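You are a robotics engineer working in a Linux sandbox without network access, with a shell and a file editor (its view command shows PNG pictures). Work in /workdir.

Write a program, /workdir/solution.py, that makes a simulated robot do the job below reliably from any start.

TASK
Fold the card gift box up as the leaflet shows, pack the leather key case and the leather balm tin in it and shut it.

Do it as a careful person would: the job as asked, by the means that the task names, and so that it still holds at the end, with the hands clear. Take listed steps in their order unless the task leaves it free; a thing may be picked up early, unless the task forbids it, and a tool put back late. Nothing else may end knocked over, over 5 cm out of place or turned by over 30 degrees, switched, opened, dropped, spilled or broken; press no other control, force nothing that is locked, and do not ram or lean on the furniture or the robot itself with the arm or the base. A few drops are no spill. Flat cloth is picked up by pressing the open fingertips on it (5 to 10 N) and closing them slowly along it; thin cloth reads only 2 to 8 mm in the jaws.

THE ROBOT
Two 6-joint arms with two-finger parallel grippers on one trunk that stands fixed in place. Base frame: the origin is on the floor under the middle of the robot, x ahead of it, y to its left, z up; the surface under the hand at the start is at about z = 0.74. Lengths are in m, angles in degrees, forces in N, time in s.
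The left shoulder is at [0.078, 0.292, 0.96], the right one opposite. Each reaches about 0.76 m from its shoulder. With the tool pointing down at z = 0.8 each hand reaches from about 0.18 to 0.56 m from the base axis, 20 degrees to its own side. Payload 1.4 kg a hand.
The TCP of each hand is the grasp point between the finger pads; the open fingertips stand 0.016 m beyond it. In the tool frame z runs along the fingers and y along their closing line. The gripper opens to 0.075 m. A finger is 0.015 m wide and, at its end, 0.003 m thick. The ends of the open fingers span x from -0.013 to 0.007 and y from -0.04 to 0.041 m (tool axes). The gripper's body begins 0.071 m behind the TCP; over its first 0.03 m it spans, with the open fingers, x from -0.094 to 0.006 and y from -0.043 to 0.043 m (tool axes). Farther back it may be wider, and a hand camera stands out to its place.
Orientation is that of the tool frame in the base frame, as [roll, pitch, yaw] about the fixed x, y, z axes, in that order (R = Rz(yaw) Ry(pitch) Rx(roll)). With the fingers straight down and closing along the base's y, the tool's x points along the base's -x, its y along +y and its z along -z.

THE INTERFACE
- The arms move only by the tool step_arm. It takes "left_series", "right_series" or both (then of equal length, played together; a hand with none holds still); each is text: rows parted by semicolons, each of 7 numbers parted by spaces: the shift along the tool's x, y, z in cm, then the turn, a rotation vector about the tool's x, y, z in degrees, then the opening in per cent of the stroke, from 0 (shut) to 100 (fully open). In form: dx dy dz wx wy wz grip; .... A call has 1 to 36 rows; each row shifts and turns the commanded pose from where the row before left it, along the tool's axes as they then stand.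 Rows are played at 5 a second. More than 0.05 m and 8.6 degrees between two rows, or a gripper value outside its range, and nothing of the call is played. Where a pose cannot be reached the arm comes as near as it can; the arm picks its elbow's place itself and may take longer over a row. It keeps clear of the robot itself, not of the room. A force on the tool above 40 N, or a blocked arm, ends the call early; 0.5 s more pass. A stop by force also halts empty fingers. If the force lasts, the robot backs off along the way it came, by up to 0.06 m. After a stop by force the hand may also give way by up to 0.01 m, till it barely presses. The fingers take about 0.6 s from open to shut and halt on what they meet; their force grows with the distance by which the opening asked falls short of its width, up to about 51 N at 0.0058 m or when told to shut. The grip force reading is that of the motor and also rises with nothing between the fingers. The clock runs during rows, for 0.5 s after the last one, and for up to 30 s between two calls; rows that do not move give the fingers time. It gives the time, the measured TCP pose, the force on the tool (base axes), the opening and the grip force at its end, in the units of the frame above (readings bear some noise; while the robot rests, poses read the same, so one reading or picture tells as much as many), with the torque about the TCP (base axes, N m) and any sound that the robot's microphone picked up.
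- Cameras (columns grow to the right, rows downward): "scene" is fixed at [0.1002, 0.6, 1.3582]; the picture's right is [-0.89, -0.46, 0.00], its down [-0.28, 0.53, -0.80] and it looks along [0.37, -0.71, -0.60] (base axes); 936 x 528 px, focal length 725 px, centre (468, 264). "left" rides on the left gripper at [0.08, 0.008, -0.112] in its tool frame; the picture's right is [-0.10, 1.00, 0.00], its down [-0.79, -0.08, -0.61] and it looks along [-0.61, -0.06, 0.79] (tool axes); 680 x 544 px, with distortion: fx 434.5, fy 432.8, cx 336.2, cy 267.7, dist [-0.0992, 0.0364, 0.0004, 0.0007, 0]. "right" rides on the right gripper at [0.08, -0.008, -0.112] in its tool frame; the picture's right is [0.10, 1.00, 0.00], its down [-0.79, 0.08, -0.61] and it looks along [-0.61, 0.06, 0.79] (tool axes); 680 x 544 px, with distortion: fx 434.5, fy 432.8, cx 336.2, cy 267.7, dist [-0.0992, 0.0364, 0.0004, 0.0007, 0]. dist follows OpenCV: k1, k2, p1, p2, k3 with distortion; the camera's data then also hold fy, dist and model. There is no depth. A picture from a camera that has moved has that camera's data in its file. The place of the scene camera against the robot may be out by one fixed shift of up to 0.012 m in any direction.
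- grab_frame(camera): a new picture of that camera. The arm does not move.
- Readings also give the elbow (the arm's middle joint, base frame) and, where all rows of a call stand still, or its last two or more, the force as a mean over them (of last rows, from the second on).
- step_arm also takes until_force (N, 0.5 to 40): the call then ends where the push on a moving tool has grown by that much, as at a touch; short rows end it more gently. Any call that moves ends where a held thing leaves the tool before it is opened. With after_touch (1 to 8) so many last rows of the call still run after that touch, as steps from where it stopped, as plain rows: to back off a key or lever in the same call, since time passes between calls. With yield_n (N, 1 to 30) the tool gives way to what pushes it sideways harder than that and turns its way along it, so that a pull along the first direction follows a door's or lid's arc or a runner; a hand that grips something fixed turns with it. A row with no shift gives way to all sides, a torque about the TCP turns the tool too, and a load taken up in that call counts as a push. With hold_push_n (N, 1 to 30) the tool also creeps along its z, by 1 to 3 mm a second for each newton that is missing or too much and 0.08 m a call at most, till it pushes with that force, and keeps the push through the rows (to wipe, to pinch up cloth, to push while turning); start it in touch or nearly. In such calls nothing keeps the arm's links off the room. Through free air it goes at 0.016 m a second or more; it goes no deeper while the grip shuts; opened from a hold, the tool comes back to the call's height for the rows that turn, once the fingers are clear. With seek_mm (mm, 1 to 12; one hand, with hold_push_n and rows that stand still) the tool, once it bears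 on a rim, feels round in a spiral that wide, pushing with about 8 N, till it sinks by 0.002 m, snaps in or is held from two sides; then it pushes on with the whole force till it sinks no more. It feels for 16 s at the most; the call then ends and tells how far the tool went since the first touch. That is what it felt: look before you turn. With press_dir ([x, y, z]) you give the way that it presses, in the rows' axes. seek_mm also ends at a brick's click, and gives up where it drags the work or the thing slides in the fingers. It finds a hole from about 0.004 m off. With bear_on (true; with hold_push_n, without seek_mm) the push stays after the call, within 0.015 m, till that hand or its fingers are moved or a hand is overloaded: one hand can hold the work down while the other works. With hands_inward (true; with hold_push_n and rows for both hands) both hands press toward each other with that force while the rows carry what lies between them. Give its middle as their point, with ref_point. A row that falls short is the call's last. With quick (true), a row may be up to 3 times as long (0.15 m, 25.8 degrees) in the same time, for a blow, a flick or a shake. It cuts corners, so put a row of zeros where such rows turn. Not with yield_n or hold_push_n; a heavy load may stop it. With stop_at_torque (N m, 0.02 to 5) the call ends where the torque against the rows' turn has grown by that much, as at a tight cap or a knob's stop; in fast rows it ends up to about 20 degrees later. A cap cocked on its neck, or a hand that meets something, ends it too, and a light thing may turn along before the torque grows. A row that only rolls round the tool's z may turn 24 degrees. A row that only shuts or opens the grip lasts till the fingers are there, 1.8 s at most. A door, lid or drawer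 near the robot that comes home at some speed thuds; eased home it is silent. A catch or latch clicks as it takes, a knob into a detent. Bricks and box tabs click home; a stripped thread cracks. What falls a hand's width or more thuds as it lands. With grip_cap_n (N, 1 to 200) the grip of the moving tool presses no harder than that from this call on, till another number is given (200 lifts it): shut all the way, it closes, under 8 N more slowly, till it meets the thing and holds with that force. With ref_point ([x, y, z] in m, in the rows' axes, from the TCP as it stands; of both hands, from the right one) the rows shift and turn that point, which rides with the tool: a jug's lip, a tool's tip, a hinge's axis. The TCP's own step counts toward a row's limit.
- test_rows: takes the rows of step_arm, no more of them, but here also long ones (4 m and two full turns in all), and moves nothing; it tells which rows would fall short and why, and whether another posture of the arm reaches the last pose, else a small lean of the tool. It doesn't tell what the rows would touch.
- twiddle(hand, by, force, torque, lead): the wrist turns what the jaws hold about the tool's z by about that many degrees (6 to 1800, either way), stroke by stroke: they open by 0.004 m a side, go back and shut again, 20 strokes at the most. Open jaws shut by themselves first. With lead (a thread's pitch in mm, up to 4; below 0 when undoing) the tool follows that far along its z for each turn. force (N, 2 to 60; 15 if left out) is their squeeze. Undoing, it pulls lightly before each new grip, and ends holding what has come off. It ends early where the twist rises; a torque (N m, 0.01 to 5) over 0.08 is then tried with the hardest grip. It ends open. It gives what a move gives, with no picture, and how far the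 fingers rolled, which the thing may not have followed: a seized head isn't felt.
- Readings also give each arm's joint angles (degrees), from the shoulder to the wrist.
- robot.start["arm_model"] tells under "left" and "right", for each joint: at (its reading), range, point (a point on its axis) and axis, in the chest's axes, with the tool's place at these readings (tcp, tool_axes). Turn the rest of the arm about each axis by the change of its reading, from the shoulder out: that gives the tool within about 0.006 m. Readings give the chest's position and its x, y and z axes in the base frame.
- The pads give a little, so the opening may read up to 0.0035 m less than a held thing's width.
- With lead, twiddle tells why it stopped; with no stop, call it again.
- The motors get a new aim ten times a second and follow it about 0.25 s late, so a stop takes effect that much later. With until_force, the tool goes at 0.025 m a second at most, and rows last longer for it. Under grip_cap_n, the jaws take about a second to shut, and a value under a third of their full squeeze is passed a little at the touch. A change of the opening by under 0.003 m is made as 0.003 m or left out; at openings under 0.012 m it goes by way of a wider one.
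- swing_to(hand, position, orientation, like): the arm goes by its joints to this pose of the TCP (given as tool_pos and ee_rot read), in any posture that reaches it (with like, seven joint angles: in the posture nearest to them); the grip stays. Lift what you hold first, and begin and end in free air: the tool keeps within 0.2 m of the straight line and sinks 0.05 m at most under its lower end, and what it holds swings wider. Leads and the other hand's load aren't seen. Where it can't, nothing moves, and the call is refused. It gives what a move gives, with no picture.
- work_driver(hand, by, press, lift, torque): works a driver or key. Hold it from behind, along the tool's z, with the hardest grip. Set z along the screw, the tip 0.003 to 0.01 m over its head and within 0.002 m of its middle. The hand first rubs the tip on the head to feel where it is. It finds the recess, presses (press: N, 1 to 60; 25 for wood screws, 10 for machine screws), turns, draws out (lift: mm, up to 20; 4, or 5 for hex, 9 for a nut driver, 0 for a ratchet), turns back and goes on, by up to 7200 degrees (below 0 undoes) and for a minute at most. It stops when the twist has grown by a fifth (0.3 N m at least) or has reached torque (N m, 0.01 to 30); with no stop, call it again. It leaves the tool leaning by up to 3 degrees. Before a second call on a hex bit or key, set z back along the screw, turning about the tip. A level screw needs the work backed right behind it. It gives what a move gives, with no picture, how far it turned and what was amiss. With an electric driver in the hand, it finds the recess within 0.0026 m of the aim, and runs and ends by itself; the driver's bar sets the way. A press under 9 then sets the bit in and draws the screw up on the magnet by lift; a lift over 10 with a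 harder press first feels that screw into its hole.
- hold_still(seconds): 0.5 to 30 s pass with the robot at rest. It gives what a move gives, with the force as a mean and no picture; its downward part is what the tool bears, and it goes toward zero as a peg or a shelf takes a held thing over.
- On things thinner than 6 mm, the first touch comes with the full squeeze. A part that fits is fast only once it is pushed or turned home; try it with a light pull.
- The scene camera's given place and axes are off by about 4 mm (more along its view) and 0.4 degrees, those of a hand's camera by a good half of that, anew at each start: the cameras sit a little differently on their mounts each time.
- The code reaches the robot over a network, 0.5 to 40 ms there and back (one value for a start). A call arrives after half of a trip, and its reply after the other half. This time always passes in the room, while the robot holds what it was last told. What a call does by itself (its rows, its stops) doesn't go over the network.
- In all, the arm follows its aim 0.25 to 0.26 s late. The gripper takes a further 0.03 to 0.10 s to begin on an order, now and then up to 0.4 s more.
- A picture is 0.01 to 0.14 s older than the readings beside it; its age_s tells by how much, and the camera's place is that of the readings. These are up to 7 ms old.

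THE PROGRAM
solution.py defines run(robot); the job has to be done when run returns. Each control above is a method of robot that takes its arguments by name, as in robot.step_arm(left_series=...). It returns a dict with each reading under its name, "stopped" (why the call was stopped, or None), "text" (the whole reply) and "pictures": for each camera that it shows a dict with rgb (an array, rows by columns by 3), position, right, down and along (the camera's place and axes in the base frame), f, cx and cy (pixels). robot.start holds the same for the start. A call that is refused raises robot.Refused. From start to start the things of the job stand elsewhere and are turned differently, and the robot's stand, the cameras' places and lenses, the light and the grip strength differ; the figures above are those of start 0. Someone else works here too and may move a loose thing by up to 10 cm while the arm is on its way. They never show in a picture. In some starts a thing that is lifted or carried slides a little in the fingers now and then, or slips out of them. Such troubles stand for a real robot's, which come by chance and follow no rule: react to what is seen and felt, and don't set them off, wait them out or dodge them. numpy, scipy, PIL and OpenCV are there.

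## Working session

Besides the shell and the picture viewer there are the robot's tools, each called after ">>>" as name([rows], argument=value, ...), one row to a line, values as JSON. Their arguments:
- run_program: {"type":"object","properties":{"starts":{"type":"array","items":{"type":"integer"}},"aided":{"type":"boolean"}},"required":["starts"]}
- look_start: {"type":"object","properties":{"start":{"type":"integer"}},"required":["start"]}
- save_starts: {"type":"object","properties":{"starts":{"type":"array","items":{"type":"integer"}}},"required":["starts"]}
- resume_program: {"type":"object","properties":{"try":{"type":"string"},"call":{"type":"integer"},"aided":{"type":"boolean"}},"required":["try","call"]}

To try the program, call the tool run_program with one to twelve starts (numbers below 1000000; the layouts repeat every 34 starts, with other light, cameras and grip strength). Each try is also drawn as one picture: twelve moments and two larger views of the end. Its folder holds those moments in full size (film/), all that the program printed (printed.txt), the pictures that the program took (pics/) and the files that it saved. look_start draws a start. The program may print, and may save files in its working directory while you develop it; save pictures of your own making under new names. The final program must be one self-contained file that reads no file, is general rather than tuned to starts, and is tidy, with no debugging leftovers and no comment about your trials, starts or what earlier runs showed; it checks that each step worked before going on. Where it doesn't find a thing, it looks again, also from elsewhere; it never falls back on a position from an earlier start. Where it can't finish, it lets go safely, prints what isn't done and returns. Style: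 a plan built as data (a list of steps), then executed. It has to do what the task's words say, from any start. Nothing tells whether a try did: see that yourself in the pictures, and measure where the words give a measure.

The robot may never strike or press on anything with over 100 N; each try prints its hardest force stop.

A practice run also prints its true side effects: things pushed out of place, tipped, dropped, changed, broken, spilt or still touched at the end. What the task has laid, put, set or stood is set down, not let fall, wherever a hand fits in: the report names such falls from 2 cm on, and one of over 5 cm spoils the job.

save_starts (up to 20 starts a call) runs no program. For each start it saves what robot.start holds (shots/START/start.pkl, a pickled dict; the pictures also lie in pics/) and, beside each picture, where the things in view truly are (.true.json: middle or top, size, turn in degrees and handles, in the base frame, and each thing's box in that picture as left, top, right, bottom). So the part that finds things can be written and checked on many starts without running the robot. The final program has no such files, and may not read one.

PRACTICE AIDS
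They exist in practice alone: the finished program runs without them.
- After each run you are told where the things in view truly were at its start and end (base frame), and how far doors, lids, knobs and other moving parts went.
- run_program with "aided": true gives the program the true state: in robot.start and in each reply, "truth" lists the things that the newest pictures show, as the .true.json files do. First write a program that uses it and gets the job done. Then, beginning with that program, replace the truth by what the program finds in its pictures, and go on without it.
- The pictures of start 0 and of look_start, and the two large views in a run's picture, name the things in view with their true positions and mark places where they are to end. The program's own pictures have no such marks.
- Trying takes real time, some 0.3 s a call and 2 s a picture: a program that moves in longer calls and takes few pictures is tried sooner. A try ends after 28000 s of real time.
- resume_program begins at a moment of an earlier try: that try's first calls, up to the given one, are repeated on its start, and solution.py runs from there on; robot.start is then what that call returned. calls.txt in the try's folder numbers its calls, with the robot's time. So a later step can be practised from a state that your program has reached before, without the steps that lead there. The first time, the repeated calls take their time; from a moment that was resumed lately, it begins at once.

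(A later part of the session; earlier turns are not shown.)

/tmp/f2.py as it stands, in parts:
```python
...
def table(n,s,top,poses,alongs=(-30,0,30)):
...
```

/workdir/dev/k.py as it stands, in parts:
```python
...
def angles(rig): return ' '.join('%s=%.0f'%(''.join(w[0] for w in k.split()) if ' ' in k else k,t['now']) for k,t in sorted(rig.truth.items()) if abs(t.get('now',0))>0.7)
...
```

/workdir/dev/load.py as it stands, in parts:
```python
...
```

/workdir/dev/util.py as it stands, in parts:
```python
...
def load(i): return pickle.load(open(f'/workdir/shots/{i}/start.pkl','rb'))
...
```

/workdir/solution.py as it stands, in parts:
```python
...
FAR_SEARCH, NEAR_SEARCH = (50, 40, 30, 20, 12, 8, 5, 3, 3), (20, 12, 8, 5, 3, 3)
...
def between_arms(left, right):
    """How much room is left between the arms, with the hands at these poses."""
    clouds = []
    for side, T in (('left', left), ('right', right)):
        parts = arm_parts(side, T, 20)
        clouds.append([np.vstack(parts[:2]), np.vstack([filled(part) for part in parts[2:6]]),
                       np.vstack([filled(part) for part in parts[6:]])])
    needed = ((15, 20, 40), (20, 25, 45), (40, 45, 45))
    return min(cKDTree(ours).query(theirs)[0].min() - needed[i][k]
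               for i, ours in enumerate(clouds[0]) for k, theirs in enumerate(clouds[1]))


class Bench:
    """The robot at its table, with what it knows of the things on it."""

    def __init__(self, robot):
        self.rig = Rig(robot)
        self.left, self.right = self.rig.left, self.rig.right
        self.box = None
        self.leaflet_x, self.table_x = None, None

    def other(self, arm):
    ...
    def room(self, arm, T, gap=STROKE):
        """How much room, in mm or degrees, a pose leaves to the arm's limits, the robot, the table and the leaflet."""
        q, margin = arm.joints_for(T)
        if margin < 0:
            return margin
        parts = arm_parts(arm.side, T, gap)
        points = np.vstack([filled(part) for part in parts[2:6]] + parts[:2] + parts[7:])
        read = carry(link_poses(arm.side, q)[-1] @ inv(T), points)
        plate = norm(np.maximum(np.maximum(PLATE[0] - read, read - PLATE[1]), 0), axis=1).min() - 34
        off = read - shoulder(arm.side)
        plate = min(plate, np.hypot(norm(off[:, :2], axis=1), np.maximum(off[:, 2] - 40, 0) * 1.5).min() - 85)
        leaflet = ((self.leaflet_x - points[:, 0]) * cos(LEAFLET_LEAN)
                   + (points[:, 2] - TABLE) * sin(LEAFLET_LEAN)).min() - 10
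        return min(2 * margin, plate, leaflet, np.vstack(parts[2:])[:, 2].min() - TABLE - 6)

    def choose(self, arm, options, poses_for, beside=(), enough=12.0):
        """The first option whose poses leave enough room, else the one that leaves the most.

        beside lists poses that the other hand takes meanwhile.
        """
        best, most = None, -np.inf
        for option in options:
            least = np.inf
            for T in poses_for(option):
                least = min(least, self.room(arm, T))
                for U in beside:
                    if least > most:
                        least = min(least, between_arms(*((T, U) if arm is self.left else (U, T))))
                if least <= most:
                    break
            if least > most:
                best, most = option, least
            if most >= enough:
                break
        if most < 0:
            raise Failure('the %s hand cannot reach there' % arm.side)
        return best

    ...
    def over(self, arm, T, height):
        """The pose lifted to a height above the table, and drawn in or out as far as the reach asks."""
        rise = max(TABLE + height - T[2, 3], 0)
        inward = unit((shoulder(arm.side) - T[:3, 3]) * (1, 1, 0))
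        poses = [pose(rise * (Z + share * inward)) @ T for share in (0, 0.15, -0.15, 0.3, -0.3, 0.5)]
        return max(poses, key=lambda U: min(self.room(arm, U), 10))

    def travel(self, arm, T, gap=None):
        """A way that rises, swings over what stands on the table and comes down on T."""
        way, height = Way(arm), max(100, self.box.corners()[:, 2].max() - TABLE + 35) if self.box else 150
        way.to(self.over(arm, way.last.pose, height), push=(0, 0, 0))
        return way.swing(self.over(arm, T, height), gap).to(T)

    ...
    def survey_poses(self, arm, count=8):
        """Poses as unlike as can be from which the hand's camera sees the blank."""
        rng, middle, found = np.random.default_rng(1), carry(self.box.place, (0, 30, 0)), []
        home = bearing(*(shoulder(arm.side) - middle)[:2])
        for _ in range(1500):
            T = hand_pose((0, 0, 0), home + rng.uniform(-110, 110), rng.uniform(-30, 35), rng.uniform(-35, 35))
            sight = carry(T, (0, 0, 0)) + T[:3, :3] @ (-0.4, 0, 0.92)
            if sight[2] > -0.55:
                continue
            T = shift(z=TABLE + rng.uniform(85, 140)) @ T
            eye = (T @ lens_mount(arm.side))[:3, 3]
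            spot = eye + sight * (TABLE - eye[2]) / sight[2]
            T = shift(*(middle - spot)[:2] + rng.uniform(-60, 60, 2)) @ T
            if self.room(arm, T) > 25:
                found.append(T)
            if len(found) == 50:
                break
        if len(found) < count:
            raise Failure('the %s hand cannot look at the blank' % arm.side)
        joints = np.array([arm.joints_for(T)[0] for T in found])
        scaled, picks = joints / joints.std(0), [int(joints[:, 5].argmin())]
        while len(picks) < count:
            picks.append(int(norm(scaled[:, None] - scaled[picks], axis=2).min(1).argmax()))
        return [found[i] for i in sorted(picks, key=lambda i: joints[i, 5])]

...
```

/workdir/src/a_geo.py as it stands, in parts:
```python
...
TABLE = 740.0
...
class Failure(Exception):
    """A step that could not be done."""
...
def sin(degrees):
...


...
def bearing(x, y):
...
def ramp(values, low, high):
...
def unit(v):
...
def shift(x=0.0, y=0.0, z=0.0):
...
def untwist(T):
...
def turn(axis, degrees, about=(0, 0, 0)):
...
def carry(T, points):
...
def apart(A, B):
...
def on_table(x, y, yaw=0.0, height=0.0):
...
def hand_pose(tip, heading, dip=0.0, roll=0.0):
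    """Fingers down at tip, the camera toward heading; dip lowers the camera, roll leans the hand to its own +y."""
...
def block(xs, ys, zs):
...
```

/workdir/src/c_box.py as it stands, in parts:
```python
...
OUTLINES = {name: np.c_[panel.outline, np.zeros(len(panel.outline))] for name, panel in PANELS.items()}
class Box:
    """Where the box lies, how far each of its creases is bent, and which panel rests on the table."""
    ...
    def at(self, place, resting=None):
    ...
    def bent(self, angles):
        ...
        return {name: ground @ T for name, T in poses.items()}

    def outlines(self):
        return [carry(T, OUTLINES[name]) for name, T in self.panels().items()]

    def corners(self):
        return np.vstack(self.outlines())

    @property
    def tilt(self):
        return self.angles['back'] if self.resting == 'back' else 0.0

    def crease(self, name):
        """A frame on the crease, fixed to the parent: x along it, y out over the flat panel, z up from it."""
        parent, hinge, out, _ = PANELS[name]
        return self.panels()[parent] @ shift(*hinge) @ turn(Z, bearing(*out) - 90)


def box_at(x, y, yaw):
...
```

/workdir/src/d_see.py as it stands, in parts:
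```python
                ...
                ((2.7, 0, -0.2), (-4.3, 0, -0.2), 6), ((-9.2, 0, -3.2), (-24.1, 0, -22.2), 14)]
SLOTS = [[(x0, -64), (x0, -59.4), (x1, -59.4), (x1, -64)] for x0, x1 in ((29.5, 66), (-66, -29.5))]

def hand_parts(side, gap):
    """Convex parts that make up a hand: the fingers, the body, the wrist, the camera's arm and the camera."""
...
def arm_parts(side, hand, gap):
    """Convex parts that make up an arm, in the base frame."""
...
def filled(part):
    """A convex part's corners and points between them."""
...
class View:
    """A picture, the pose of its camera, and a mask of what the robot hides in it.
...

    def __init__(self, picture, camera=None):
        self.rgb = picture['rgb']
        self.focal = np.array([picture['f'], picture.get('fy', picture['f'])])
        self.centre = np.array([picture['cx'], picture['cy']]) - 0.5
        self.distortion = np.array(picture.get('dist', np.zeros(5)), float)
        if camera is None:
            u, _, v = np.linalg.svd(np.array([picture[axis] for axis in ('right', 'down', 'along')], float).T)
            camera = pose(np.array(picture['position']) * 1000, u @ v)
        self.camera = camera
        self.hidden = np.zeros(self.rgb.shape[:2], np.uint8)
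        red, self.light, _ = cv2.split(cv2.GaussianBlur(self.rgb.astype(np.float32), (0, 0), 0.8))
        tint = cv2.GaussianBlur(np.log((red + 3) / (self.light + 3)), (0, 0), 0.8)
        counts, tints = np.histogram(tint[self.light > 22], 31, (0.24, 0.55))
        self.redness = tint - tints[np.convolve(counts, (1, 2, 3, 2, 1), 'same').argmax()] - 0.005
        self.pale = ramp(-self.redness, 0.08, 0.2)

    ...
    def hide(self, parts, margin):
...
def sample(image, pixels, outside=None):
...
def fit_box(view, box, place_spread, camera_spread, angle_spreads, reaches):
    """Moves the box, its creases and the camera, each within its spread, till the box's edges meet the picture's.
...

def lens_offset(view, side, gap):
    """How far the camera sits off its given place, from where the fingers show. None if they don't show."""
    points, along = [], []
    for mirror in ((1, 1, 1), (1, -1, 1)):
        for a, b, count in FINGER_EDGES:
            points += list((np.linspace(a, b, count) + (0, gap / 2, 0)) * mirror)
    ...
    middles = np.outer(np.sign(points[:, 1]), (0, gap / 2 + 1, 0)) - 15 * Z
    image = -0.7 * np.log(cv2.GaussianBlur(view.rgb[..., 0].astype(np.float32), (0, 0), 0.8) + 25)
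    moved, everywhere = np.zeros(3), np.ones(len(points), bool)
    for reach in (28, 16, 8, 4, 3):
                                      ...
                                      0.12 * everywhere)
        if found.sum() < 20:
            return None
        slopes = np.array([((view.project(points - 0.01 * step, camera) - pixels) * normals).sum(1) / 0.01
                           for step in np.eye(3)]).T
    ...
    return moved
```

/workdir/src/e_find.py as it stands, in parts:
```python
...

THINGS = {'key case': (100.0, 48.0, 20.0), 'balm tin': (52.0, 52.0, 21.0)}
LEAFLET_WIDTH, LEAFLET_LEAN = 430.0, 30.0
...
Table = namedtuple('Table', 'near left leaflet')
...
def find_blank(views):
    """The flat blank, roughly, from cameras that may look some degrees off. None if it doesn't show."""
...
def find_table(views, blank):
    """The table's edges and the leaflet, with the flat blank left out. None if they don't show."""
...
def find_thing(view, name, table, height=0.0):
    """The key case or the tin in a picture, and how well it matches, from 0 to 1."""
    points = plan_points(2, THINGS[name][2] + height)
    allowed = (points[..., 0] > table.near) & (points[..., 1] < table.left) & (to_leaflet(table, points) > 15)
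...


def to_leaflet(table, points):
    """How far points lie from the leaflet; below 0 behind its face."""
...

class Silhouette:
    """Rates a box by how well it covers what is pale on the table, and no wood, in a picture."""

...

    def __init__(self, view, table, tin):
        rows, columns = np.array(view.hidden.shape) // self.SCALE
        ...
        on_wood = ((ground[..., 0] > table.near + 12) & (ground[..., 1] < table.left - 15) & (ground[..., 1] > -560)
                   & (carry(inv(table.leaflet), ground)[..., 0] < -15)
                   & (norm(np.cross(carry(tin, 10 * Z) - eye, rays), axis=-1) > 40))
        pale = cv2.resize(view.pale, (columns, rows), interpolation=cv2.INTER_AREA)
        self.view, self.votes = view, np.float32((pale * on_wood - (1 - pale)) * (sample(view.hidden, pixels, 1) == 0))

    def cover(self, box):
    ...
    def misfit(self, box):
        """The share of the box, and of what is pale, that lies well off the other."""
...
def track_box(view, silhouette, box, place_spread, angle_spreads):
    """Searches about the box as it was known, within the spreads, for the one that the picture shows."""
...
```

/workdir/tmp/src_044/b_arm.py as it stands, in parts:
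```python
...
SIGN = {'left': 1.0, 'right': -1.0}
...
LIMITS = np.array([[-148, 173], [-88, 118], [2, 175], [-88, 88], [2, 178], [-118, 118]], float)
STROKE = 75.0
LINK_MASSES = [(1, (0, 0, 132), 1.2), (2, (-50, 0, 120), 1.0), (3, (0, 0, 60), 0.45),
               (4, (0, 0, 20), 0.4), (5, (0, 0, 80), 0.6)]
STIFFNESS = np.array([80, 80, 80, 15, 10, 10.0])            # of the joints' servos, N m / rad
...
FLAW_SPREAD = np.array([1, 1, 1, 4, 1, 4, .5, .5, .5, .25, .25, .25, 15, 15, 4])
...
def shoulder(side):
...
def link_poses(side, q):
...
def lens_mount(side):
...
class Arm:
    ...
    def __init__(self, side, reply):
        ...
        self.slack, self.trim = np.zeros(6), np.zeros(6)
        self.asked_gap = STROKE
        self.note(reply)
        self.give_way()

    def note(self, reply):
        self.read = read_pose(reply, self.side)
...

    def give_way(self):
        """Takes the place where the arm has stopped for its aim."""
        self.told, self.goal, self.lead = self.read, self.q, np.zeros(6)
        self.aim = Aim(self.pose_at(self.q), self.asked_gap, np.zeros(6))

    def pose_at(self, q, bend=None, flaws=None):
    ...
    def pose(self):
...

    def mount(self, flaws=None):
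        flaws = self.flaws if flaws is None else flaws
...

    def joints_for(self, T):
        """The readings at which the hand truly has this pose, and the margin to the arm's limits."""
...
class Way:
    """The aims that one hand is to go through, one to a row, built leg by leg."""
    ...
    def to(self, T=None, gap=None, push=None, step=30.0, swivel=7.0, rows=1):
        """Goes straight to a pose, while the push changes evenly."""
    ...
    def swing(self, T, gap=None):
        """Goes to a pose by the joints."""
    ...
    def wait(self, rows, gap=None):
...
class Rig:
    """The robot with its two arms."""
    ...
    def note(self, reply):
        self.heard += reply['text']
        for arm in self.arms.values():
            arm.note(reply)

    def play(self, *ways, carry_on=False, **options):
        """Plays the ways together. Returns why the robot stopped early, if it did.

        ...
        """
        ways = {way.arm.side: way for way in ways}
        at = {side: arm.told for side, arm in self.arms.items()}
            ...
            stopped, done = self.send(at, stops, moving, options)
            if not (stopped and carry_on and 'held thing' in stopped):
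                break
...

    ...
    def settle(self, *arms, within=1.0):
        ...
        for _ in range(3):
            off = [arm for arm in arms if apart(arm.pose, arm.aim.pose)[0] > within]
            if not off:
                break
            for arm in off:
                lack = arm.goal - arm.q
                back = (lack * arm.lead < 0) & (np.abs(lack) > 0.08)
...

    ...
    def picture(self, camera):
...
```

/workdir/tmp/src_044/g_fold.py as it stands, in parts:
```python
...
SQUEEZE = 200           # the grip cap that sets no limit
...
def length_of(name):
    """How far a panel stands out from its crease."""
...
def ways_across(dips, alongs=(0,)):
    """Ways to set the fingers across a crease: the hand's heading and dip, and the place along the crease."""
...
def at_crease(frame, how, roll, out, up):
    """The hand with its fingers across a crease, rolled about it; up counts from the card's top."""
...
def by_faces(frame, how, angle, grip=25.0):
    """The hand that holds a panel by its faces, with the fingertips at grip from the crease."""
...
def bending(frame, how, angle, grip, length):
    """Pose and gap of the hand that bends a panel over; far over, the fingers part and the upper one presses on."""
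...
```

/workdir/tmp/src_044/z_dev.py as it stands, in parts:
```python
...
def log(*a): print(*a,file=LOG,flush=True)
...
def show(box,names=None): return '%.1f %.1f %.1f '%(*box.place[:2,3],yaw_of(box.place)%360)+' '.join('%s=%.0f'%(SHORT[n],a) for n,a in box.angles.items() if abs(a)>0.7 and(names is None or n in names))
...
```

```bash
cd /workdir; rm -rf tmp/src_045; cp -r src tmp/src_045; python3 - <<'E'
import re
def sub(f,a,b,n=1):
    s=open(f).read();assert s.count(a)>=1,(f,a);open(f,'w').write(s.replace(a,b) if n==0 else s.replace(a,b,n))
f='src/b_arm.py'
sub(f,'''        self.asked_gap = STROKE
        self.note(reply)
        self.give_way()
''','''        self.asked_gap = STROKE
        self.note(reply)
        self.told = self.read
        self.stay()
''')
sub(f,'''    def give_way(self):
        """Takes the place where the arm has stopped for its aim."""
        self.told, self.goal, self.lead = self.read, self.q, np.zeros(6)
''','''    def stay(self):
        """Takes the place where the arm has stopped for its aim."""
        self.goal, self.lead = self.q, np.zeros(6)
''')
s=open(f).read()
a=s.index('    def play(self');b=s.index('        ways = {way.arm.side')
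s=s[:a]+'''    def play(self, *ways, carrying=False, **options):
        """Plays the ways together. Unless they are carrying, it goes on where the fingers lose touch with the card."""
'''+s[b:]
open(f,'w').write(s)
sub(f,"if not (stopped and carry_on and 'held thing' in stopped):","if carrying or 'held thing' not in (stopped or ''):")
sub(f,'''            for arm in self.arms.values():
                arm.give_way()
        return stopped
''','''            for arm in self.arms.values():
                arm.told = arm.read
                arm.stay()
            raise Failure('the robot stopped early (%s)' % stopped)
''')
sub(f,'''            off = [arm for arm in arms if apart(arm.pose, arm.aim.pose)[0] > within]
            if not off:
                break
            for arm in off:
''','''            off = [arm for arm in arms if arm.lack > within]
            if not off:
                break
            for arm in off:
                if arm.lack > 18:
                    raise Failure('something is in the way of the %s hand' % arm.side)
''')
sub(f,'''    def mount(self, flaws=None):''','''    @property
    def lack(self):
        return apart(self.pose, self.aim.pose)[0]

    def mount(self, flaws=None):''')
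f='src/e_find.py'
sub(f,"THINGS = {'key case': (100.0, 48.0, 20.0), 'balm tin': (52.0, 52.0, 21.0)}","Shape = namedtuple('Shape', 'length width height rounding')\nTHINGS = {'balm tin': Shape(52.0, 52.0, 21.0, 26.0), 'key case': Shape(100.0, 48.0, 20.0, 8.0)}")
sub(f,"THINGS[name][2] + height","THINGS[name].height + height")
sub(f,"def __init__(self, view, table, tin):","def __init__(self, view, table, things):")
sub(f,'''                   & (carry(inv(table.leaflet), ground)[..., 0] < -15)
                   & (norm(np.cross(carry(tin, 10 * Z) - eye, rays), axis=-1) > 40))
        pale = cv2.resize(view.pale, (columns, rows), interpolation=cv2.INTER_AREA)
        self.view, self.votes = view, np.float32((pale * on_wood - (1 - pale)) * (sample(view.hidden, pixels, 1) == 0))
''','''                   & (carry(inv(table.leaflet), ground)[..., 0] < -15))
        shown = sample(view.hidden, pixels, 1) == 0
        for name, place in things.items():
            shown &= norm(np.cross(carry(place, 10 * Z) - eye, rays), axis=-1) > THINGS[name].length / 2 + 12
        pale = cv2.resize(view.pale, (columns, rows), interpolation=cv2.INTER_AREA)
        self.view, self.votes = view, np.float32((pale * on_wood - (1 - pale)) * shown)
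''')
sub(f,'''class Silhouette:''','''def to_thing(name, place, points):
    """How far points lie from the key case or the tin, seen from above."""
    length, width, _, rounding = THINGS[name]
    beyond = np.abs(carry(inv(place), points)[:, :2]) - np.array([length, width]) / 2 + rounding
    return norm(np.maximum(beyond, 0), axis=1) - rounding


class Silhouette:''')
f='src/d_see.py'
s=open(f).read()
a=s.index('    def __init__(self, picture, camera=None):');b=s.index('        self.rgb = picture')
s=s[:a]+'    def __init__(self, picture, camera=None):\n'+s[b:]
open(f,'w').write(s)
sub(f,"SLOTS = [[","FAR_SEARCH = (50, 40, 30, 20, 12, 8, 5, 3, 3)         # how far to look for an edge, round by round, in pixels\nSLOTS = [[")
f='src/c_box.py'
sub(f,'''    @property
    def tilt(self):''','''    @property
    def top(self):
        return self.corners()[:, 2].max() - TABLE

    @property
    def tilt(self):''')
E
cat > src/f_job.py <<'E'
# ---------------------------------------------------------------- the workplace

PLATE = (np.array([-100, -470, 780]), np.array([130, 470, 880]))      # under the robot's shoulders
PLACE_SPREAD = np.array([15, 15, 3.0])
SIGHT = unit((-0.4, 0, 0.92))           # in the tool's axes, the middle of what the fingers leave free of a picture
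OVERVIEWS = [((300, 330, 1000), 190, 8), ((300, 150, 1000), 180, 5), ((390, 130, 990), 100, 10)]
MISFIT = 0.1                            # a box that fits a picture worse than this is not the one it shows

Stance = namedtuple('Stance', 'arm q bend')
Sight = namedtuple('Sight', 'stance camera whiten')


def sights_of(views, blank):
    """Where the cameras were against the flat blank, and how surely, in the views that show it well."""
    model_doubt = np.diag([0.5] * 3 + [0.1] * 3)**2
    fits = [(view, fit_box(view, blank, (0.01, 0.01), (15, 5), {}, FAR_SEARCH)) for view in views]
    return [Sight(view.stance, inv(blank.place) @ fit.camera, inv(np.linalg.cholesky(fit.scatter[3:9, 3:9] + model_doubt)))
            for view, fit in fits if fit.share > 0.85]


def fit_flaws(arms, sights, place):
    """Finds the arms' flaws. Returns the blank's place and how badly the sights agree."""
    def placed(x):
        return place @ shift(x[-3], x[-2]) @ turn(Z, x[-1])

    def misses(x):
        parts = []
        for (arm, q, bend), camera, whiten in sights:
            flaws = x[15 * arms.index(arm):][:15]
            parts.append(whiten @ untwist(inv(placed(x) @ camera) @ arm.pose_at(q, bend, flaws) @ arm.mount(flaws)))
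        return np.r_[np.ravel(parts), x / np.r_[np.tile(FLAW_SPREAD, len(arms)), PLACE_SPREAD]]

    x = np.zeros(15 * len(arms) + 3)
    miss = misses(x)
    slopes = np.array([(misses(step) - miss) / 1e-3 for step in np.eye(len(x)) * 1e-3]).T
    for round_ in range(6):
        weight = np.ones(len(miss)) if round_ < 2 else 1 / np.sqrt(1 + (miss / 2.5)**2)
        x = x - np.linalg.lstsq(slopes * weight[:, None], miss * weight, rcond=None)[0]
        miss = misses(x)
    for i, arm in enumerate(arms):
        arm.flaws = x[15 * i:][:15]
        arm.aim = arm.aim._replace(pose=arm.pose_at(arm.goal))
    return placed(x), np.sqrt(np.mean(miss[:-len(x)]**2))


def between_arms(left, right):
    """How much room is left between the arms, with the hands at these poses."""
    clouds = []
    for side, T in (('left', left), ('right', right)):
        parts = arm_parts(side, T, 20)
        clouds.append([np.vstack(parts[:2]), np.vstack([filled(part) for part in parts[2:6]]),
                       np.vstack([filled(part) for part in parts[6:]])])
    needed = ((20, 28, 40), (28, 40, 45), (40, 45, 45))
    return min(cKDTree(ours).query(theirs)[0].min() - needed[i][k]
               for i, ours in enumerate(clouds[0]) for k, theirs in enumerate(clouds[1]))


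def looking(side, point, height, *how):
    """The hand, so high over the table, whose camera has the point well in view."""
    T = hand_pose((0, 0, TABLE + height), *how)
    eye, sight = (T @ lens_mount(side))[:3, 3], T[:3, :3] @ SIGHT
    return shift(*(point - eye - sight * (point[2] - eye[2]) / sight[2])[:2]) @ T


def homeward(arm, point):
    return bearing(*(shoulder(arm.side) - point)[:2])


class Bench:
    """The robot at its table, with what it knows of the things on it."""

    def __init__(self, robot):
        self.rig = Rig(robot)
        self.left, self.right = self.rig.left, self.rig.right
        self.box, self.table, self.things = None, None, {}
        self.attempt = 0

    def other(self, arm):
        return self.right if arm is self.left else self.left

    def room(self, arm, T, gap=STROKE):
        """How much room, in mm or degrees, a pose leaves to the arm's limits, the robot, the table and the leaflet."""
        q, margin = arm.joints_for(T)
        if margin < 0:
            return margin
        parts = arm_parts(arm.side, T, gap)
        points = np.vstack([filled(part) for part in parts[2:6]] + parts[:2] + parts[7:])
        read = carry(link_poses(arm.side, q)[-1] @ inv(T), points)
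        plate = norm(np.maximum(np.maximum(PLATE[0] - read, read - PLATE[1]), 0), axis=1).min() - 34
        off = read - shoulder(arm.side)
        plate = min(plate, np.hypot(norm(off[:, :2], axis=1), np.maximum(off[:, 2] - 40, 0) * 1.5).min() - 85)
        leaflet = to_leaflet(self.table, points).min() - 10 if self.table else np.inf
        return min(2 * margin, plate, leaflet, np.vstack(parts[2:])[:, 2].min() - TABLE - 6)

    def roomiest(self, arm, options, poses_for, beside=(), enough=12.0):
        """The first option whose poses leave enough room, else the one that leaves the most; and that room.

        beside lists poses that the other hand takes meanwhile.
        """
        best, most = None, -np.inf
        for option in options:
            least = np.inf
            for T in poses_for(option):
                least = min(least, self.room(arm, T))
                for U in beside:
                    if least > most:
                        least = min(least, between_arms(*((T, U) if arm is self.left else (U, T))))
                if least <= most:
                    break
            if least > most:
                best, most = option, least
            if most >= enough:
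                break
        return best, most

    def choose(self, arm, options, poses_for, beside=(), enough=12.0):
        option, room = self.roomiest(arm, options, poses_for, beside, enough)
        if room < 0:
            raise Failure('the %s hand cannot reach there' % arm.side)
        return option

    def over(self, arm, T, height):
        """The pose lifted to a height above the table, and drawn in or out as far as the reach asks."""
        rise = max(TABLE + height - T[2, 3], 0)
        inward = unit((shoulder(arm.side) - T[:3, 3]) * (1, 1, 0))
        poses = [pose(rise * (Z + share * inward)) @ T for share in (0, 0.15, -0.15, 0.3, -0.3, 0.5)]
        return max(poses, key=lambda U: min(self.room(arm, U), 10))

    def travel(self, arm, T, gap=None):
        """A way that rises, swings over what stands on the table and comes down on T."""
        way, height = Way(arm), max(100, self.box.top + 35) if self.box else 230
        way.to(self.over(arm, way.last.pose, height), push=0 * Z)
        return way.swing(self.over(arm, T, height), gap).to(T)

    def park(self, *arms):
        homes = {arm: hand_pose((230, 450 * SIGN[arm.side], 950), 180 + 40 * SIGN[arm.side]) for arm in arms}
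        ways = [self.travel(arm, T) for arm, T in homes.items() if apart(arm.aim.pose, T)[0] > 30]
        if ways:
            self.rig.play(*ways)

    def hover(self, arm, point, heading=None, height=135.0):
        """Parks the other hand and brings this one's camera over a point, turned as near to heading as it reaches."""
        heading = homeward(arm, point) if heading is None else heading
        height = max(height, self.box.top + 30)
        options = [(heading + by, dip) for by in (0, 25, -25, 50, -50, 90, -90, 135, -135, 180) for dip in (0, 12, 24, 36)]
        how = self.choose(arm, options, lambda how: [looking(arm.side, point, height, *how)])
        self.park(self.other(arm))
        self.rig.play(self.travel(arm, looking(arm.side, point, height, *how), STROKE).wait(2), grip_cap_n=SQUEEZE)

    def view(self, arm):
        view = View(self.rig.picture(arm.side), arm.pose @ arm.mount())
        view.stance = Stance(arm, arm.q, arm.bend)
        own = hand_parts(arm.side, arm.gap)[:3] + [block((9,), (-62, 62), (-105, -80))]
        view.hide([carry(arm.pose, part) for part in own], 12)
        other = self.other(arm)
        view.hide(arm_parts(other.side, other.pose, other.gap), 15)
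        return view

    def overview(self):
        """Pictures of the whole table from both hands, from other places at each attempt."""
        arms, views = (self.left, self.right), []
        aside = np.array([(0, 0, 0), (50, 0, -10), (-25, 40, 0), (70, 60, -15)])[self.attempt % 4]
        for tip, heading, dip in OVERVIEWS:
            self.rig.play(*[self.travel(arm, hand_pose((tip + aside) * (1, SIGN[arm.side], 1), heading * SIGN[arm.side], dip),
                                        0).wait(2) for arm in arms])
            views += [self.view(arm) for arm in arms]
        return views

    def survey_poses(self, arm, count=8):
        """Poses as unlike as can be from which the hand's camera sees the blank."""
        rng, middle, found = np.random.default_rng(1 + self.attempt), carry(self.box.place, (0, 30, 0)), []
        for _ in range(1500):
            how = homeward(arm, middle) + rng.uniform(-110, 110), rng.uniform(-30, 35), rng.uniform(-35, 35)
            if hand_pose((0, 0, 0), *how)[2, :3] @ SIGHT < -0.55:
                T = looking(arm.side, middle + np.r_[rng.uniform(-60, 60, 2), 0], rng.uniform(85, 140), *how)
                if self.room(arm, T) > 25:
                    found.append(T)
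            if len(found) == 50:
                break
        if len(found) < count:
            raise Failure('the %s hand cannot look at the blank' % arm.side)
        joints = np.array([arm.joints_for(T)[0] for T in found])
        scaled, picks = joints / joints.std(0), [int(joints[:, 5].argmin())]
        while len(picks) < count:
            picks.append(int(norm(scaled[:, None] - scaled[picks], axis=2).min(1).argmax()))
        return [found[i] for i in sorted(picks, key=lambda i: joints[i, 5])]

    def calibrate(self, sights, overview):
        """Learns from the sights where the hands truly are, and then where the blank, the table and the leaflet lie."""
        if len(sights) < 2:
            raise Failure('the blank does not show well')
        place, miss = fit_flaws([self.left, self.right], sights, self.box.place)
        for view in overview:
            arm, q, bend = view.stance
            view.camera = arm.pose_at(q, bend) @ arm.mount()
        self.box = Box(place)
        self.table = find_table(overview, self.box)
        if self.table is None:
            raise Failure('the leaflet does not show')
        return miss

    def survey(self):
        """Finds everything on the table, and calibrates the arms by looking at the flat blank from many sides."""
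        self.box = None
        overview = self.overview()
        self.box = find_blank(overview)
        if self.box is None:
            raise Failure('the blank does not show')
        sights = sights_of(overview, self.box)
        self.calibrate(sights, overview)
        for arm in (self.right, self.left):
            self.park(self.other(arm))
            views = []
            for T in self.survey_poses(arm):
                self.rig.play((Way(arm).swing(T) if views else self.travel(arm, T, STROKE)).wait(2))
                views.append(self.view(arm))
            more = sights_of(views, self.box)
            if len(more) < 5:
                raise Failure('the blank does not show well')
            sights += more
            arm.lens = lens_offset(views, arm.side, arm.gap)
        if self.calibrate(sights, overview) > 2.5:
            raise Failure('the views of the blank disagree')
        for name in THINGS:
            score, place = max((find_thing(view, name, self.table) for view in overview), key=lambda match: match[0])
            if score > 0.28:
                self.things[name] = place

    def find(self, name, height=0.0):
        """Looks for a thing from near by: where it was last seen, then all over the table."""
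        points = [self.things.pop(name)[:3, 3]] if name in self.things else []
        points += [np.array([self.table.near + x, y, TABLE]) for y in (300, 130, 400, -40) for x in (110, 260)]
        for _ in range(len(points) + 3):
            point = points.pop(0)
            self.hover(self.left, point)
            score, place = find_thing(self.view(self.left), name, self.table, height)
            if score > 0.4 and norm((place[:3, 3] - point)[:2]) < 70:
                self.things[name] = place
                return place
            points.insert(0, place[:3, 3]) if score > 0.33 and norm((place[:3, 3] - point)[:2]) > 30 else points.append(point)
        raise Failure('the %s does not show' % name)

    def look(self, arm, boxes, spread, creases):
        """Searches a hand's picture about each of the boxes. Takes the best find if it fits, and tells whether."""
        view = self.view(arm)
        silhouette = Silhouette(view, self.table, self.things)
        seen = max((track_box(view, silhouette, box, spread, creases).box for box in boxes), key=silhouette.score)
        if silhouette.misfit(seen) > MISFIT or silhouette.score(seen) < 500:
            return False
        news = {name: seen.angles[name] - self.box.angles[name] for name in creases}
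        self.box = seen.bent({name: self.box.angles[name] + by * ramp(abs(by), 0, 16) for name, by in news.items()})
        return True

    def inspect(self, arm, creases=(), heading=None, doubt=12.0):
        """Measures where the box lies and how far the named creases are bent."""
        panels = self.box.panels()
        point = np.mean([carry(panels[name], OUTLINES[name].mean(0)) for name in (self.box.resting, *creases)], 0)
        self.hover(arm, point, heading)
        if not self.look(arm, [self.box], (10, 3), dict.fromkeys(creases, doubt)):
            self.relocate(creases, arm)
            self.hover(arm, carry(self.box.panels()[self.box.resting] @ inv(panels[self.box.resting]), point), heading)
            self.look(arm, [self.box], (10, 3), dict.fromkeys(creases, doubt))

    def relocate(self, creases, first):
        """Looks for the box from high up and from several sides, in case it was moved or has tipped."""
        middle = self.box.corners().mean(0)
        restings = ('base', 'back') if 20 < self.box.angles['back'] < 70 else ('base',)
        for reach in (0, 100, -100):
            for arm in (first, self.other(first)):
                self.hover(arm, middle + reach * SIGN[arm.side] * Y, height=220)
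                if self.look(arm, [self.box.at(self.box.place, resting) for resting in restings], (35, 10),
                             dict.fromkeys(creases, 30.0)):
                    return
        raise Failure('the box does not show as it should')


E
python3 - <<'E'
f='/workdir/src/d_see.py';s=open(f).read()
s=s.replace('''def lens_offset(view, side, gap):
    """How far the camera sits off its given place, from where the fingers show. None if they don't show."""''','''def lens_offset(views, side, gap):
    """How far the camera sits off its given place, from where the fingers show in all its views."""''')
s=s.replace('''    image = -0.7 * np.log(cv2.GaussianBlur(view.rgb[..., 0].astype(np.float32), (0, 0), 0.8) + 25)
''','''    view, red = views[0], np.percentile([view.rgb[..., 0] for view in views], 85, axis=0)
    image = -0.7 * np.log(cv2.GaussianBlur(red.astype(np.float32), (0, 0), 0.8) + 25)
''')
s=s.replace('''        if found.sum() < 20:
            return None
''','''        if found.sum() < 20:
            return np.zeros(3)
''')
open(f,'w').write(s)
f='/workdir/src/b_arm.py';s=open(f).read()
s=s.replace("STROKE = 75.0\n","STROKE = 75.0\nSQUEEZE = 200           # the grip cap that sets no limit\n");open(f,'w').write(s)
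E
cat > tmp/reach.py <<'E'
exec(open('/workdir/dev/load.py').read())
sys.path.insert(0,'/workdir/dev');import util
LAY=pickle.load(open('tmp/lay.pkl','rb'))
class Rb: start=util.load(0)
j=Bench(Rb());L,R=j.left,j.right
for s,d in LAY.items():
    n,l,lx,ly,lyaw=d['table'];j.table=Table(n,max(l,430),on_table(lx,ly,lyaw));j.box=Box(box_at(*d['box']));row=[]
    for arm in(R,L):
        for name in('side+','side-'):
            frame,length=j.box.crease(name),length_of(name)
            poses=lambda how:[at_crease(frame,how,0,length-33,0),at_crease(frame,how,40,15,18),by_faces(frame,how,90,85),bending(frame,how,149,25,length)[0]]
            o,r=j.roomiest(arm,ways_across((10,0,20,-10,30,-20),(0,25,-25)),poses,enough=99);row.append('%s%s %4.0f %-14s'%(arm.side[0],name[-1],r,o))
    c=d['things']['key case'];P=on_table(*c)
    opts=[(a,c[2]+flip+by,dip,roll) for a in(0,30,-30) for dip in(0,15,-15,30,40,50) for roll in(0,10,-10) for by in(0,15,-15,28,-28) for flip in(0,180)]
    o,r=j.roomiest(L,opts,lambda o:[hand_pose(carry(P,(o[0],0,5+5*sin(abs(o[2]))+35*sin(abs(o[3])))),*o[1:])],enough=20)
    print(s,*row,'case %.0f'%r,np.int32(o))
E
python3 tmp/reach.py
```

```text
0 r+   -1 (180, 0, 25)   r-   29 (0, 0, -25)    l+   -3 (180, -20, 25) l-   10 (0, -10, -25)  case 70 [   0 -106    0    0]
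1 r+   24 (180, 20, 0)   r-   29 (0, 0, 0)      l+   10 (0, 30, 25)    l-   23 (180, 20, 0)   case 23 [  0 141   0   0]
2 r+   27 (180, 10, 0)   r-   29 (0, 0, 25)     l+ -129 (180, -20, -25) l- -119 (180, 30, 0)   case 24 [  0 275   0   0]
3 r+   -7 (0, -20, 25)   r-   29 (180, 0, 25)   l+   27 (0, 10, 0)     l-   29 (180, 0, -25)  case 62 [ 0 83  0  0]
4 r+  -21 (0, -20, 0)    r-   20 (0, 30, 0)     l+ -109 (180, -20, 25) l-  -94 (0, -20, -25)  case 24 [  0 143  30   0]
5 r+  -13 (0, -20, 25)   r-   29 (180, 0, 0)    l+  -80 (180, -20, 25) l-  -66 (0, -20, -25)  case 28 [   0 -147   40   10]
6 r+  -29 (0, 30, -25)   r-   13 (180, 30, -25) l+  -44 (0, 30, 25)    l-  -42 (0, -20, -25)  case 26 [  0 158  40   0]
7 r+   10 (180, 30, 25)  r-   29 (0, 0, 25)     l+   20 (0, 30, 0)     l-   24 (180, 20, 0)   case 31 [   0 -144    0   10]
8 r+   -9 (0, -20, -25)  r-   26 (180, 0, 25)   l+   20 (0, 30, 0)     l-   24 (180, 20, -25) case 27 [  0 210   0   0]
9 r+   24 (180, 20, 0)   r-   27 (0, 10, 0)     l+ -101 (180, -20, -25) l-  -91 (0, -20, 25)   case 73 [  0 159  15   0]
10 r+  -49 (0, -20, -25)  r-  -35 (180, -20, 25) l+  -25 (180, -20, 0)  l-    5 (0, -20, -25)  case 28 [  0  68 -15 -10]
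11 r+  -57 (0, -20, -25)  r-  -46 (180, -20, 25) l+   20 (0, 30, 0)     l-   27 (180, 10, -25) case 65 [   0 -107    0    0]
12 r+   20 (180, 30, -25) r-   24 (0, 20, 25)    l+  -29 (180, -20, 0)  l-   -9 (0, -20, -25)  case 27 [  0 -71   0   0]
13 r+  -29 (0, -20, 25)   r-   -4 (180, -20, 25) l+  -41 (180, -20, 25) l-  -26 (0, -20, -25)  case 43 [  0 111   0 -10]
14 r+  -12 (0, -20, -25)  r-    5 (0, 30, -25)   l+  -16 (0, 30, 25)    l-    5 (180, 30, -25) case 30 [  0 120   0   0]
15 r+  -33 (180, -20, -25) r-    3 (180, 30, 25)  l+    3 (0, 30, 25)    l-   -4 (180, 30, -25) case 31 [  0 115   0   0]
16 r+   27 (180, 10, 0)   r-   29 (0, 0, 0)      l+  -19 (180, -20, 25) l-   20 (180, 30, -25) case 49 [  0 210   0   0]
17 r+   -5 (180, 30, -25) r-   24 (0, 20, 25)    l+  -20 (180, -20, 25) l-    7 (180, 30, -25) case 43 [  0 -83   0   0]
18 r+  -29 (0, -20, 0)    r-  -12 (180, -20, 25) l+  -21 (180, -20, 25) l-   -4 (0, -20, -25)  case 39 [  0 161  15   0]
19 r+  -34 (180, -20, -25) r-   14 (180, 20, 25)  l+   23 (0, 20, 25)    l-   23 (180, 20, -25) case 23 [  0 -83   0   0]
20 r+   29 (180, 0, 25)   r-   29 (0, 0, 0)      l+  -66 (180, -20, 25) l-  -53 (0, -20, -25)  case 51 [  0 175   0   0]
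21 r+   24 (180, 20, 0)   r-   29 (0, 0, 0)      l+  -72 (180, -20, 25) l-  -59 (0, -20, -25)  case 43 [  0 -92   0   0]
22 r+  -12 (180, -20, -25) r-   29 (0, 0, 0)      l+  -44 (0, 30, 25)    l-  -39 (0, -20, -25)  case 51 [  0 124  30   0]
23 r+   22 (0, 0, -25)    r-    7 (180, 30, 25)  l+   24 (180, 20, 0)   l-   20 (0, 30, 0)     case 66 [   0 -162    0    0]
24 r+  -35 (180, -20, -25) r-  -24 (180, 30, 25)  l+  -51 (180, -20, 25) l-  -32 (0, -20, -25)  case 21 [  0 -87   0  10]
25 r+   20 (180, 30, 0)   r-   24 (0, 20, 0)     l+ -144 (180, -20, 0)  l- -134 (0, -20, 25)   case 23 [  0 273 -15  10]
26 r+   28 (180, 0, 25)   r-   -6 (0, -20, 0)    l+ -122 (0, -20, -25)  l- -137 (180, -20, 25) case 33 [  0 109  30 -10]
27 r+  -14 (0, -20, -25)  r-    0 (180, -20, 25) l+ -133 (180, -20, 25) l- -122 (0, -20, -25)  case 41 [  0 139  30   0]
28 r+  -13 (0, -20, 0)    r-    5 (0, 20, -25)   l+ -113 (180, -20, 25) l-  -98 (0, -20, -25)  case 29 [  0  90   0 -10]
29 r+  -34 (0, -20, 25)   r-  -17 (0, 20, -25)   l+  -22 (0, 30, 25)    l-  -17 (180, 30, -25) case 23 [  0 250   0  10]
30 r+  -12 (0, -20, 25)   r-    9 (0, 10, -25)   l+  -92 (180, -20, 25) l-  -77 (0, -20, -25)  case 21 [  0 -93   0   0]
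31 r+  -39 (0, -20, -25)  r-  -28 (180, -20, 25) l+ -163 (180, -20, 25) l- -148 (0, -20, -25)  case 26 [  0 161  40   0]
32 r+   16 (180, 30, -25) r-   24 (0, 0, -25)    l+   16 (0, 30, -25)   l-   23 (180, 10, 0)   case 33 [  0 211   0   0]
33 r+  -35 (0, -20, -25)  r-  -25 (180, -20, 0)  l+  -60 (180, -20, 25) l-  -45 (0, -20, -25)  case 21 [  0  60 -15 -10]
```

```bash
cd /workdir; cat > tmp/reach2.py <<'E'
exec(open('/workdir/dev/load.py').read())
sys.path.insert(0,'/workdir/dev');import util
LAY=pickle.load(open('tmp/lay.pkl','rb'))
class Rb: start=util.load(0)
j=Bench(Rb());L,R=j.left,j.right
for s in (6,10,13,14,15,18,24,27,28,29,30,31,33):
    d=LAY[s];n,l,lx,ly,lyaw=d['table'];j.table=Table(n,max(l,430),on_table(lx,ly,lyaw));j.box=Box(box_at(*d['box']));row=[]
    for arm in(R,L):
        for name in('side+','side-'):
            frame,length=j.box.crease(name),length_of(name)
            poses=lambda how:[at_crease(frame,how,0,length-33,0),at_crease(frame,how,40,15,18),by_faces(frame,how,90,45)]
            o,r=j.roomiest(arm,ways_across((10,0,20,-10,30,-20,40),(0,25,-25)),poses,enough=99);row.append('%s%s %4.0f %-14s%-16s'%(arm.side[0],name[-1],r,o,[int(j.room(arm,T)) for T in poses(o)]))
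    print(s,*row)
E
python3 tmp/reach2.py 2>&1 | tail -1 | cut -c1-100; sed -i "s/%-16s'%(arm.side\[0\],name\[-1\],r,o,\[int(j.room(arm,T)) for T in poses(o)\])/%-16s'%(arm.side[0],name[-1],r,str(o),str([int(j.room(arm,T)) for T in poses(o)]))/" tmp/reach2.py; python3 tmp/reach2.py; grep -n -i "fric\|drag" dev/e*.py dev/k.py | head
```

```text
33 r+   -0 (180, 40, 25) [24, 0, 64]      r-  -23 (0, 40, 0)    [-22, 31, -7]    l+   22 (0, 40, 25)
6 r+   19 (0, 40, -25)  [24, 18, 64]     r-   19 (180, 40, 0)  [18, 21, 48]     l+   22 (0, 40, 25)   [24, 21, 56]     l-  -12 (180, 40, -25)[-11, 31, -7]   
10 r+   22 (180, 40, 0)  [24, 21, 64]     r-  -30 (0, 40, 25)   [-30, 31, -15]   l+   22 (0, 40, 0)    [24, 21, 64]     l-   15 (180, 40, -25)[14, 31, 43]    
13 r+   22 (180, 40, 25) [24, 21, 64]     r-   -1 (0, 40, 25)   [-1, 31, 26]     l+   22 (0, 40, 0)    [24, 21, 64]     l-  -22 (180, 40, -25)[-21, 31, -8]   
14 r+   27 (180, 30, 25) [49, 27, 90]     r-    5 (0, 40, -25)  [4, 31, 40]      l+   41 (0, 30, 0)    [49, 40, 90]     l-    5 (180, 30, -25)[5, 36, 38]     
15 r+    4 (180, -20, -25)[47, 3, 68]      r-    3 (180, 30, 25) [3, 40, 30]      l+   41 (0, 30, 25)   [49, 40, 90]     l-   24 (180, 40, 0)  [24, 31, 40]    
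18 r+   22 (180, 40, 25) [24, 21, 64]     r-   -9 (0, 40, 25)   [-8, 31, 12]     l+   30 (0, 30, 25)   [49, 29, 90]     l-    2 (180, 40, -25)[1, 31, 28]     
24 r+   -4 (180, -20, -25)[47, -3, 59]     r-  -24 (180, 40, 25) [-23, 21, -8]    l+   22 (0, 40, 25)   [24, 21, 64]     l-  -23 (180, 40, -25)[-22, 31, -15]  
27 r+   41 (180, 30, -25)[49, 40, 90]     r-   24 (0, 40, 25)   [24, 31, 64]     l+  -64 (180, -20, 25)[32, -64, 33]    l- -119 (180, 40, -25)[-119, 31, -103]
28 r+   24 (0, -20, 0)   [33, 23, 34]     r-    5 (180, -20, -25)[5, 26, 35]      l+  -43 (0, 40, 25)   [24, -43, 64]    l-  -94 (180, 40, -25)[-93, 31, -80]  
29 r+   -5 (0, -20, 25)  [47, -5, 79]     r-  -17 (0, 20, -25)  [-17, 49, -3]    l+   41 (0, 30, 25)   [49, 40, 90]     l-   24 (180, 40, -25)[24, 31, 54]    
30 r+   25 (0, -20, 25)  [37, 25, 38]     r-    9 (0, 10, -25)  [9, 41, 45]      l+  -21 (0, 40, 25)   [24, -20, 64]    l-  -73 (180, 40, -25)[-72, 31, -59]  
31 r+    4 (180, 40, 25) [24, 4, 64]      r-  -25 (0, 40, 25)   [-25, 31, -10]   l+  -95 (0, 40, 25)   [24, -95, 51]    l- -144 (180, 40, -25)[-143, -11, -129]
33 r+   -0 (180, 40, 25) [24, 0, 64]      r-  -23 (0, 40, 0)    [-22, 31, -7]    l+   22 (0, 40, 25)   [24, 21, 64]     l-  -41 (180, 40, -25)[-40, 31, -27]  
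```

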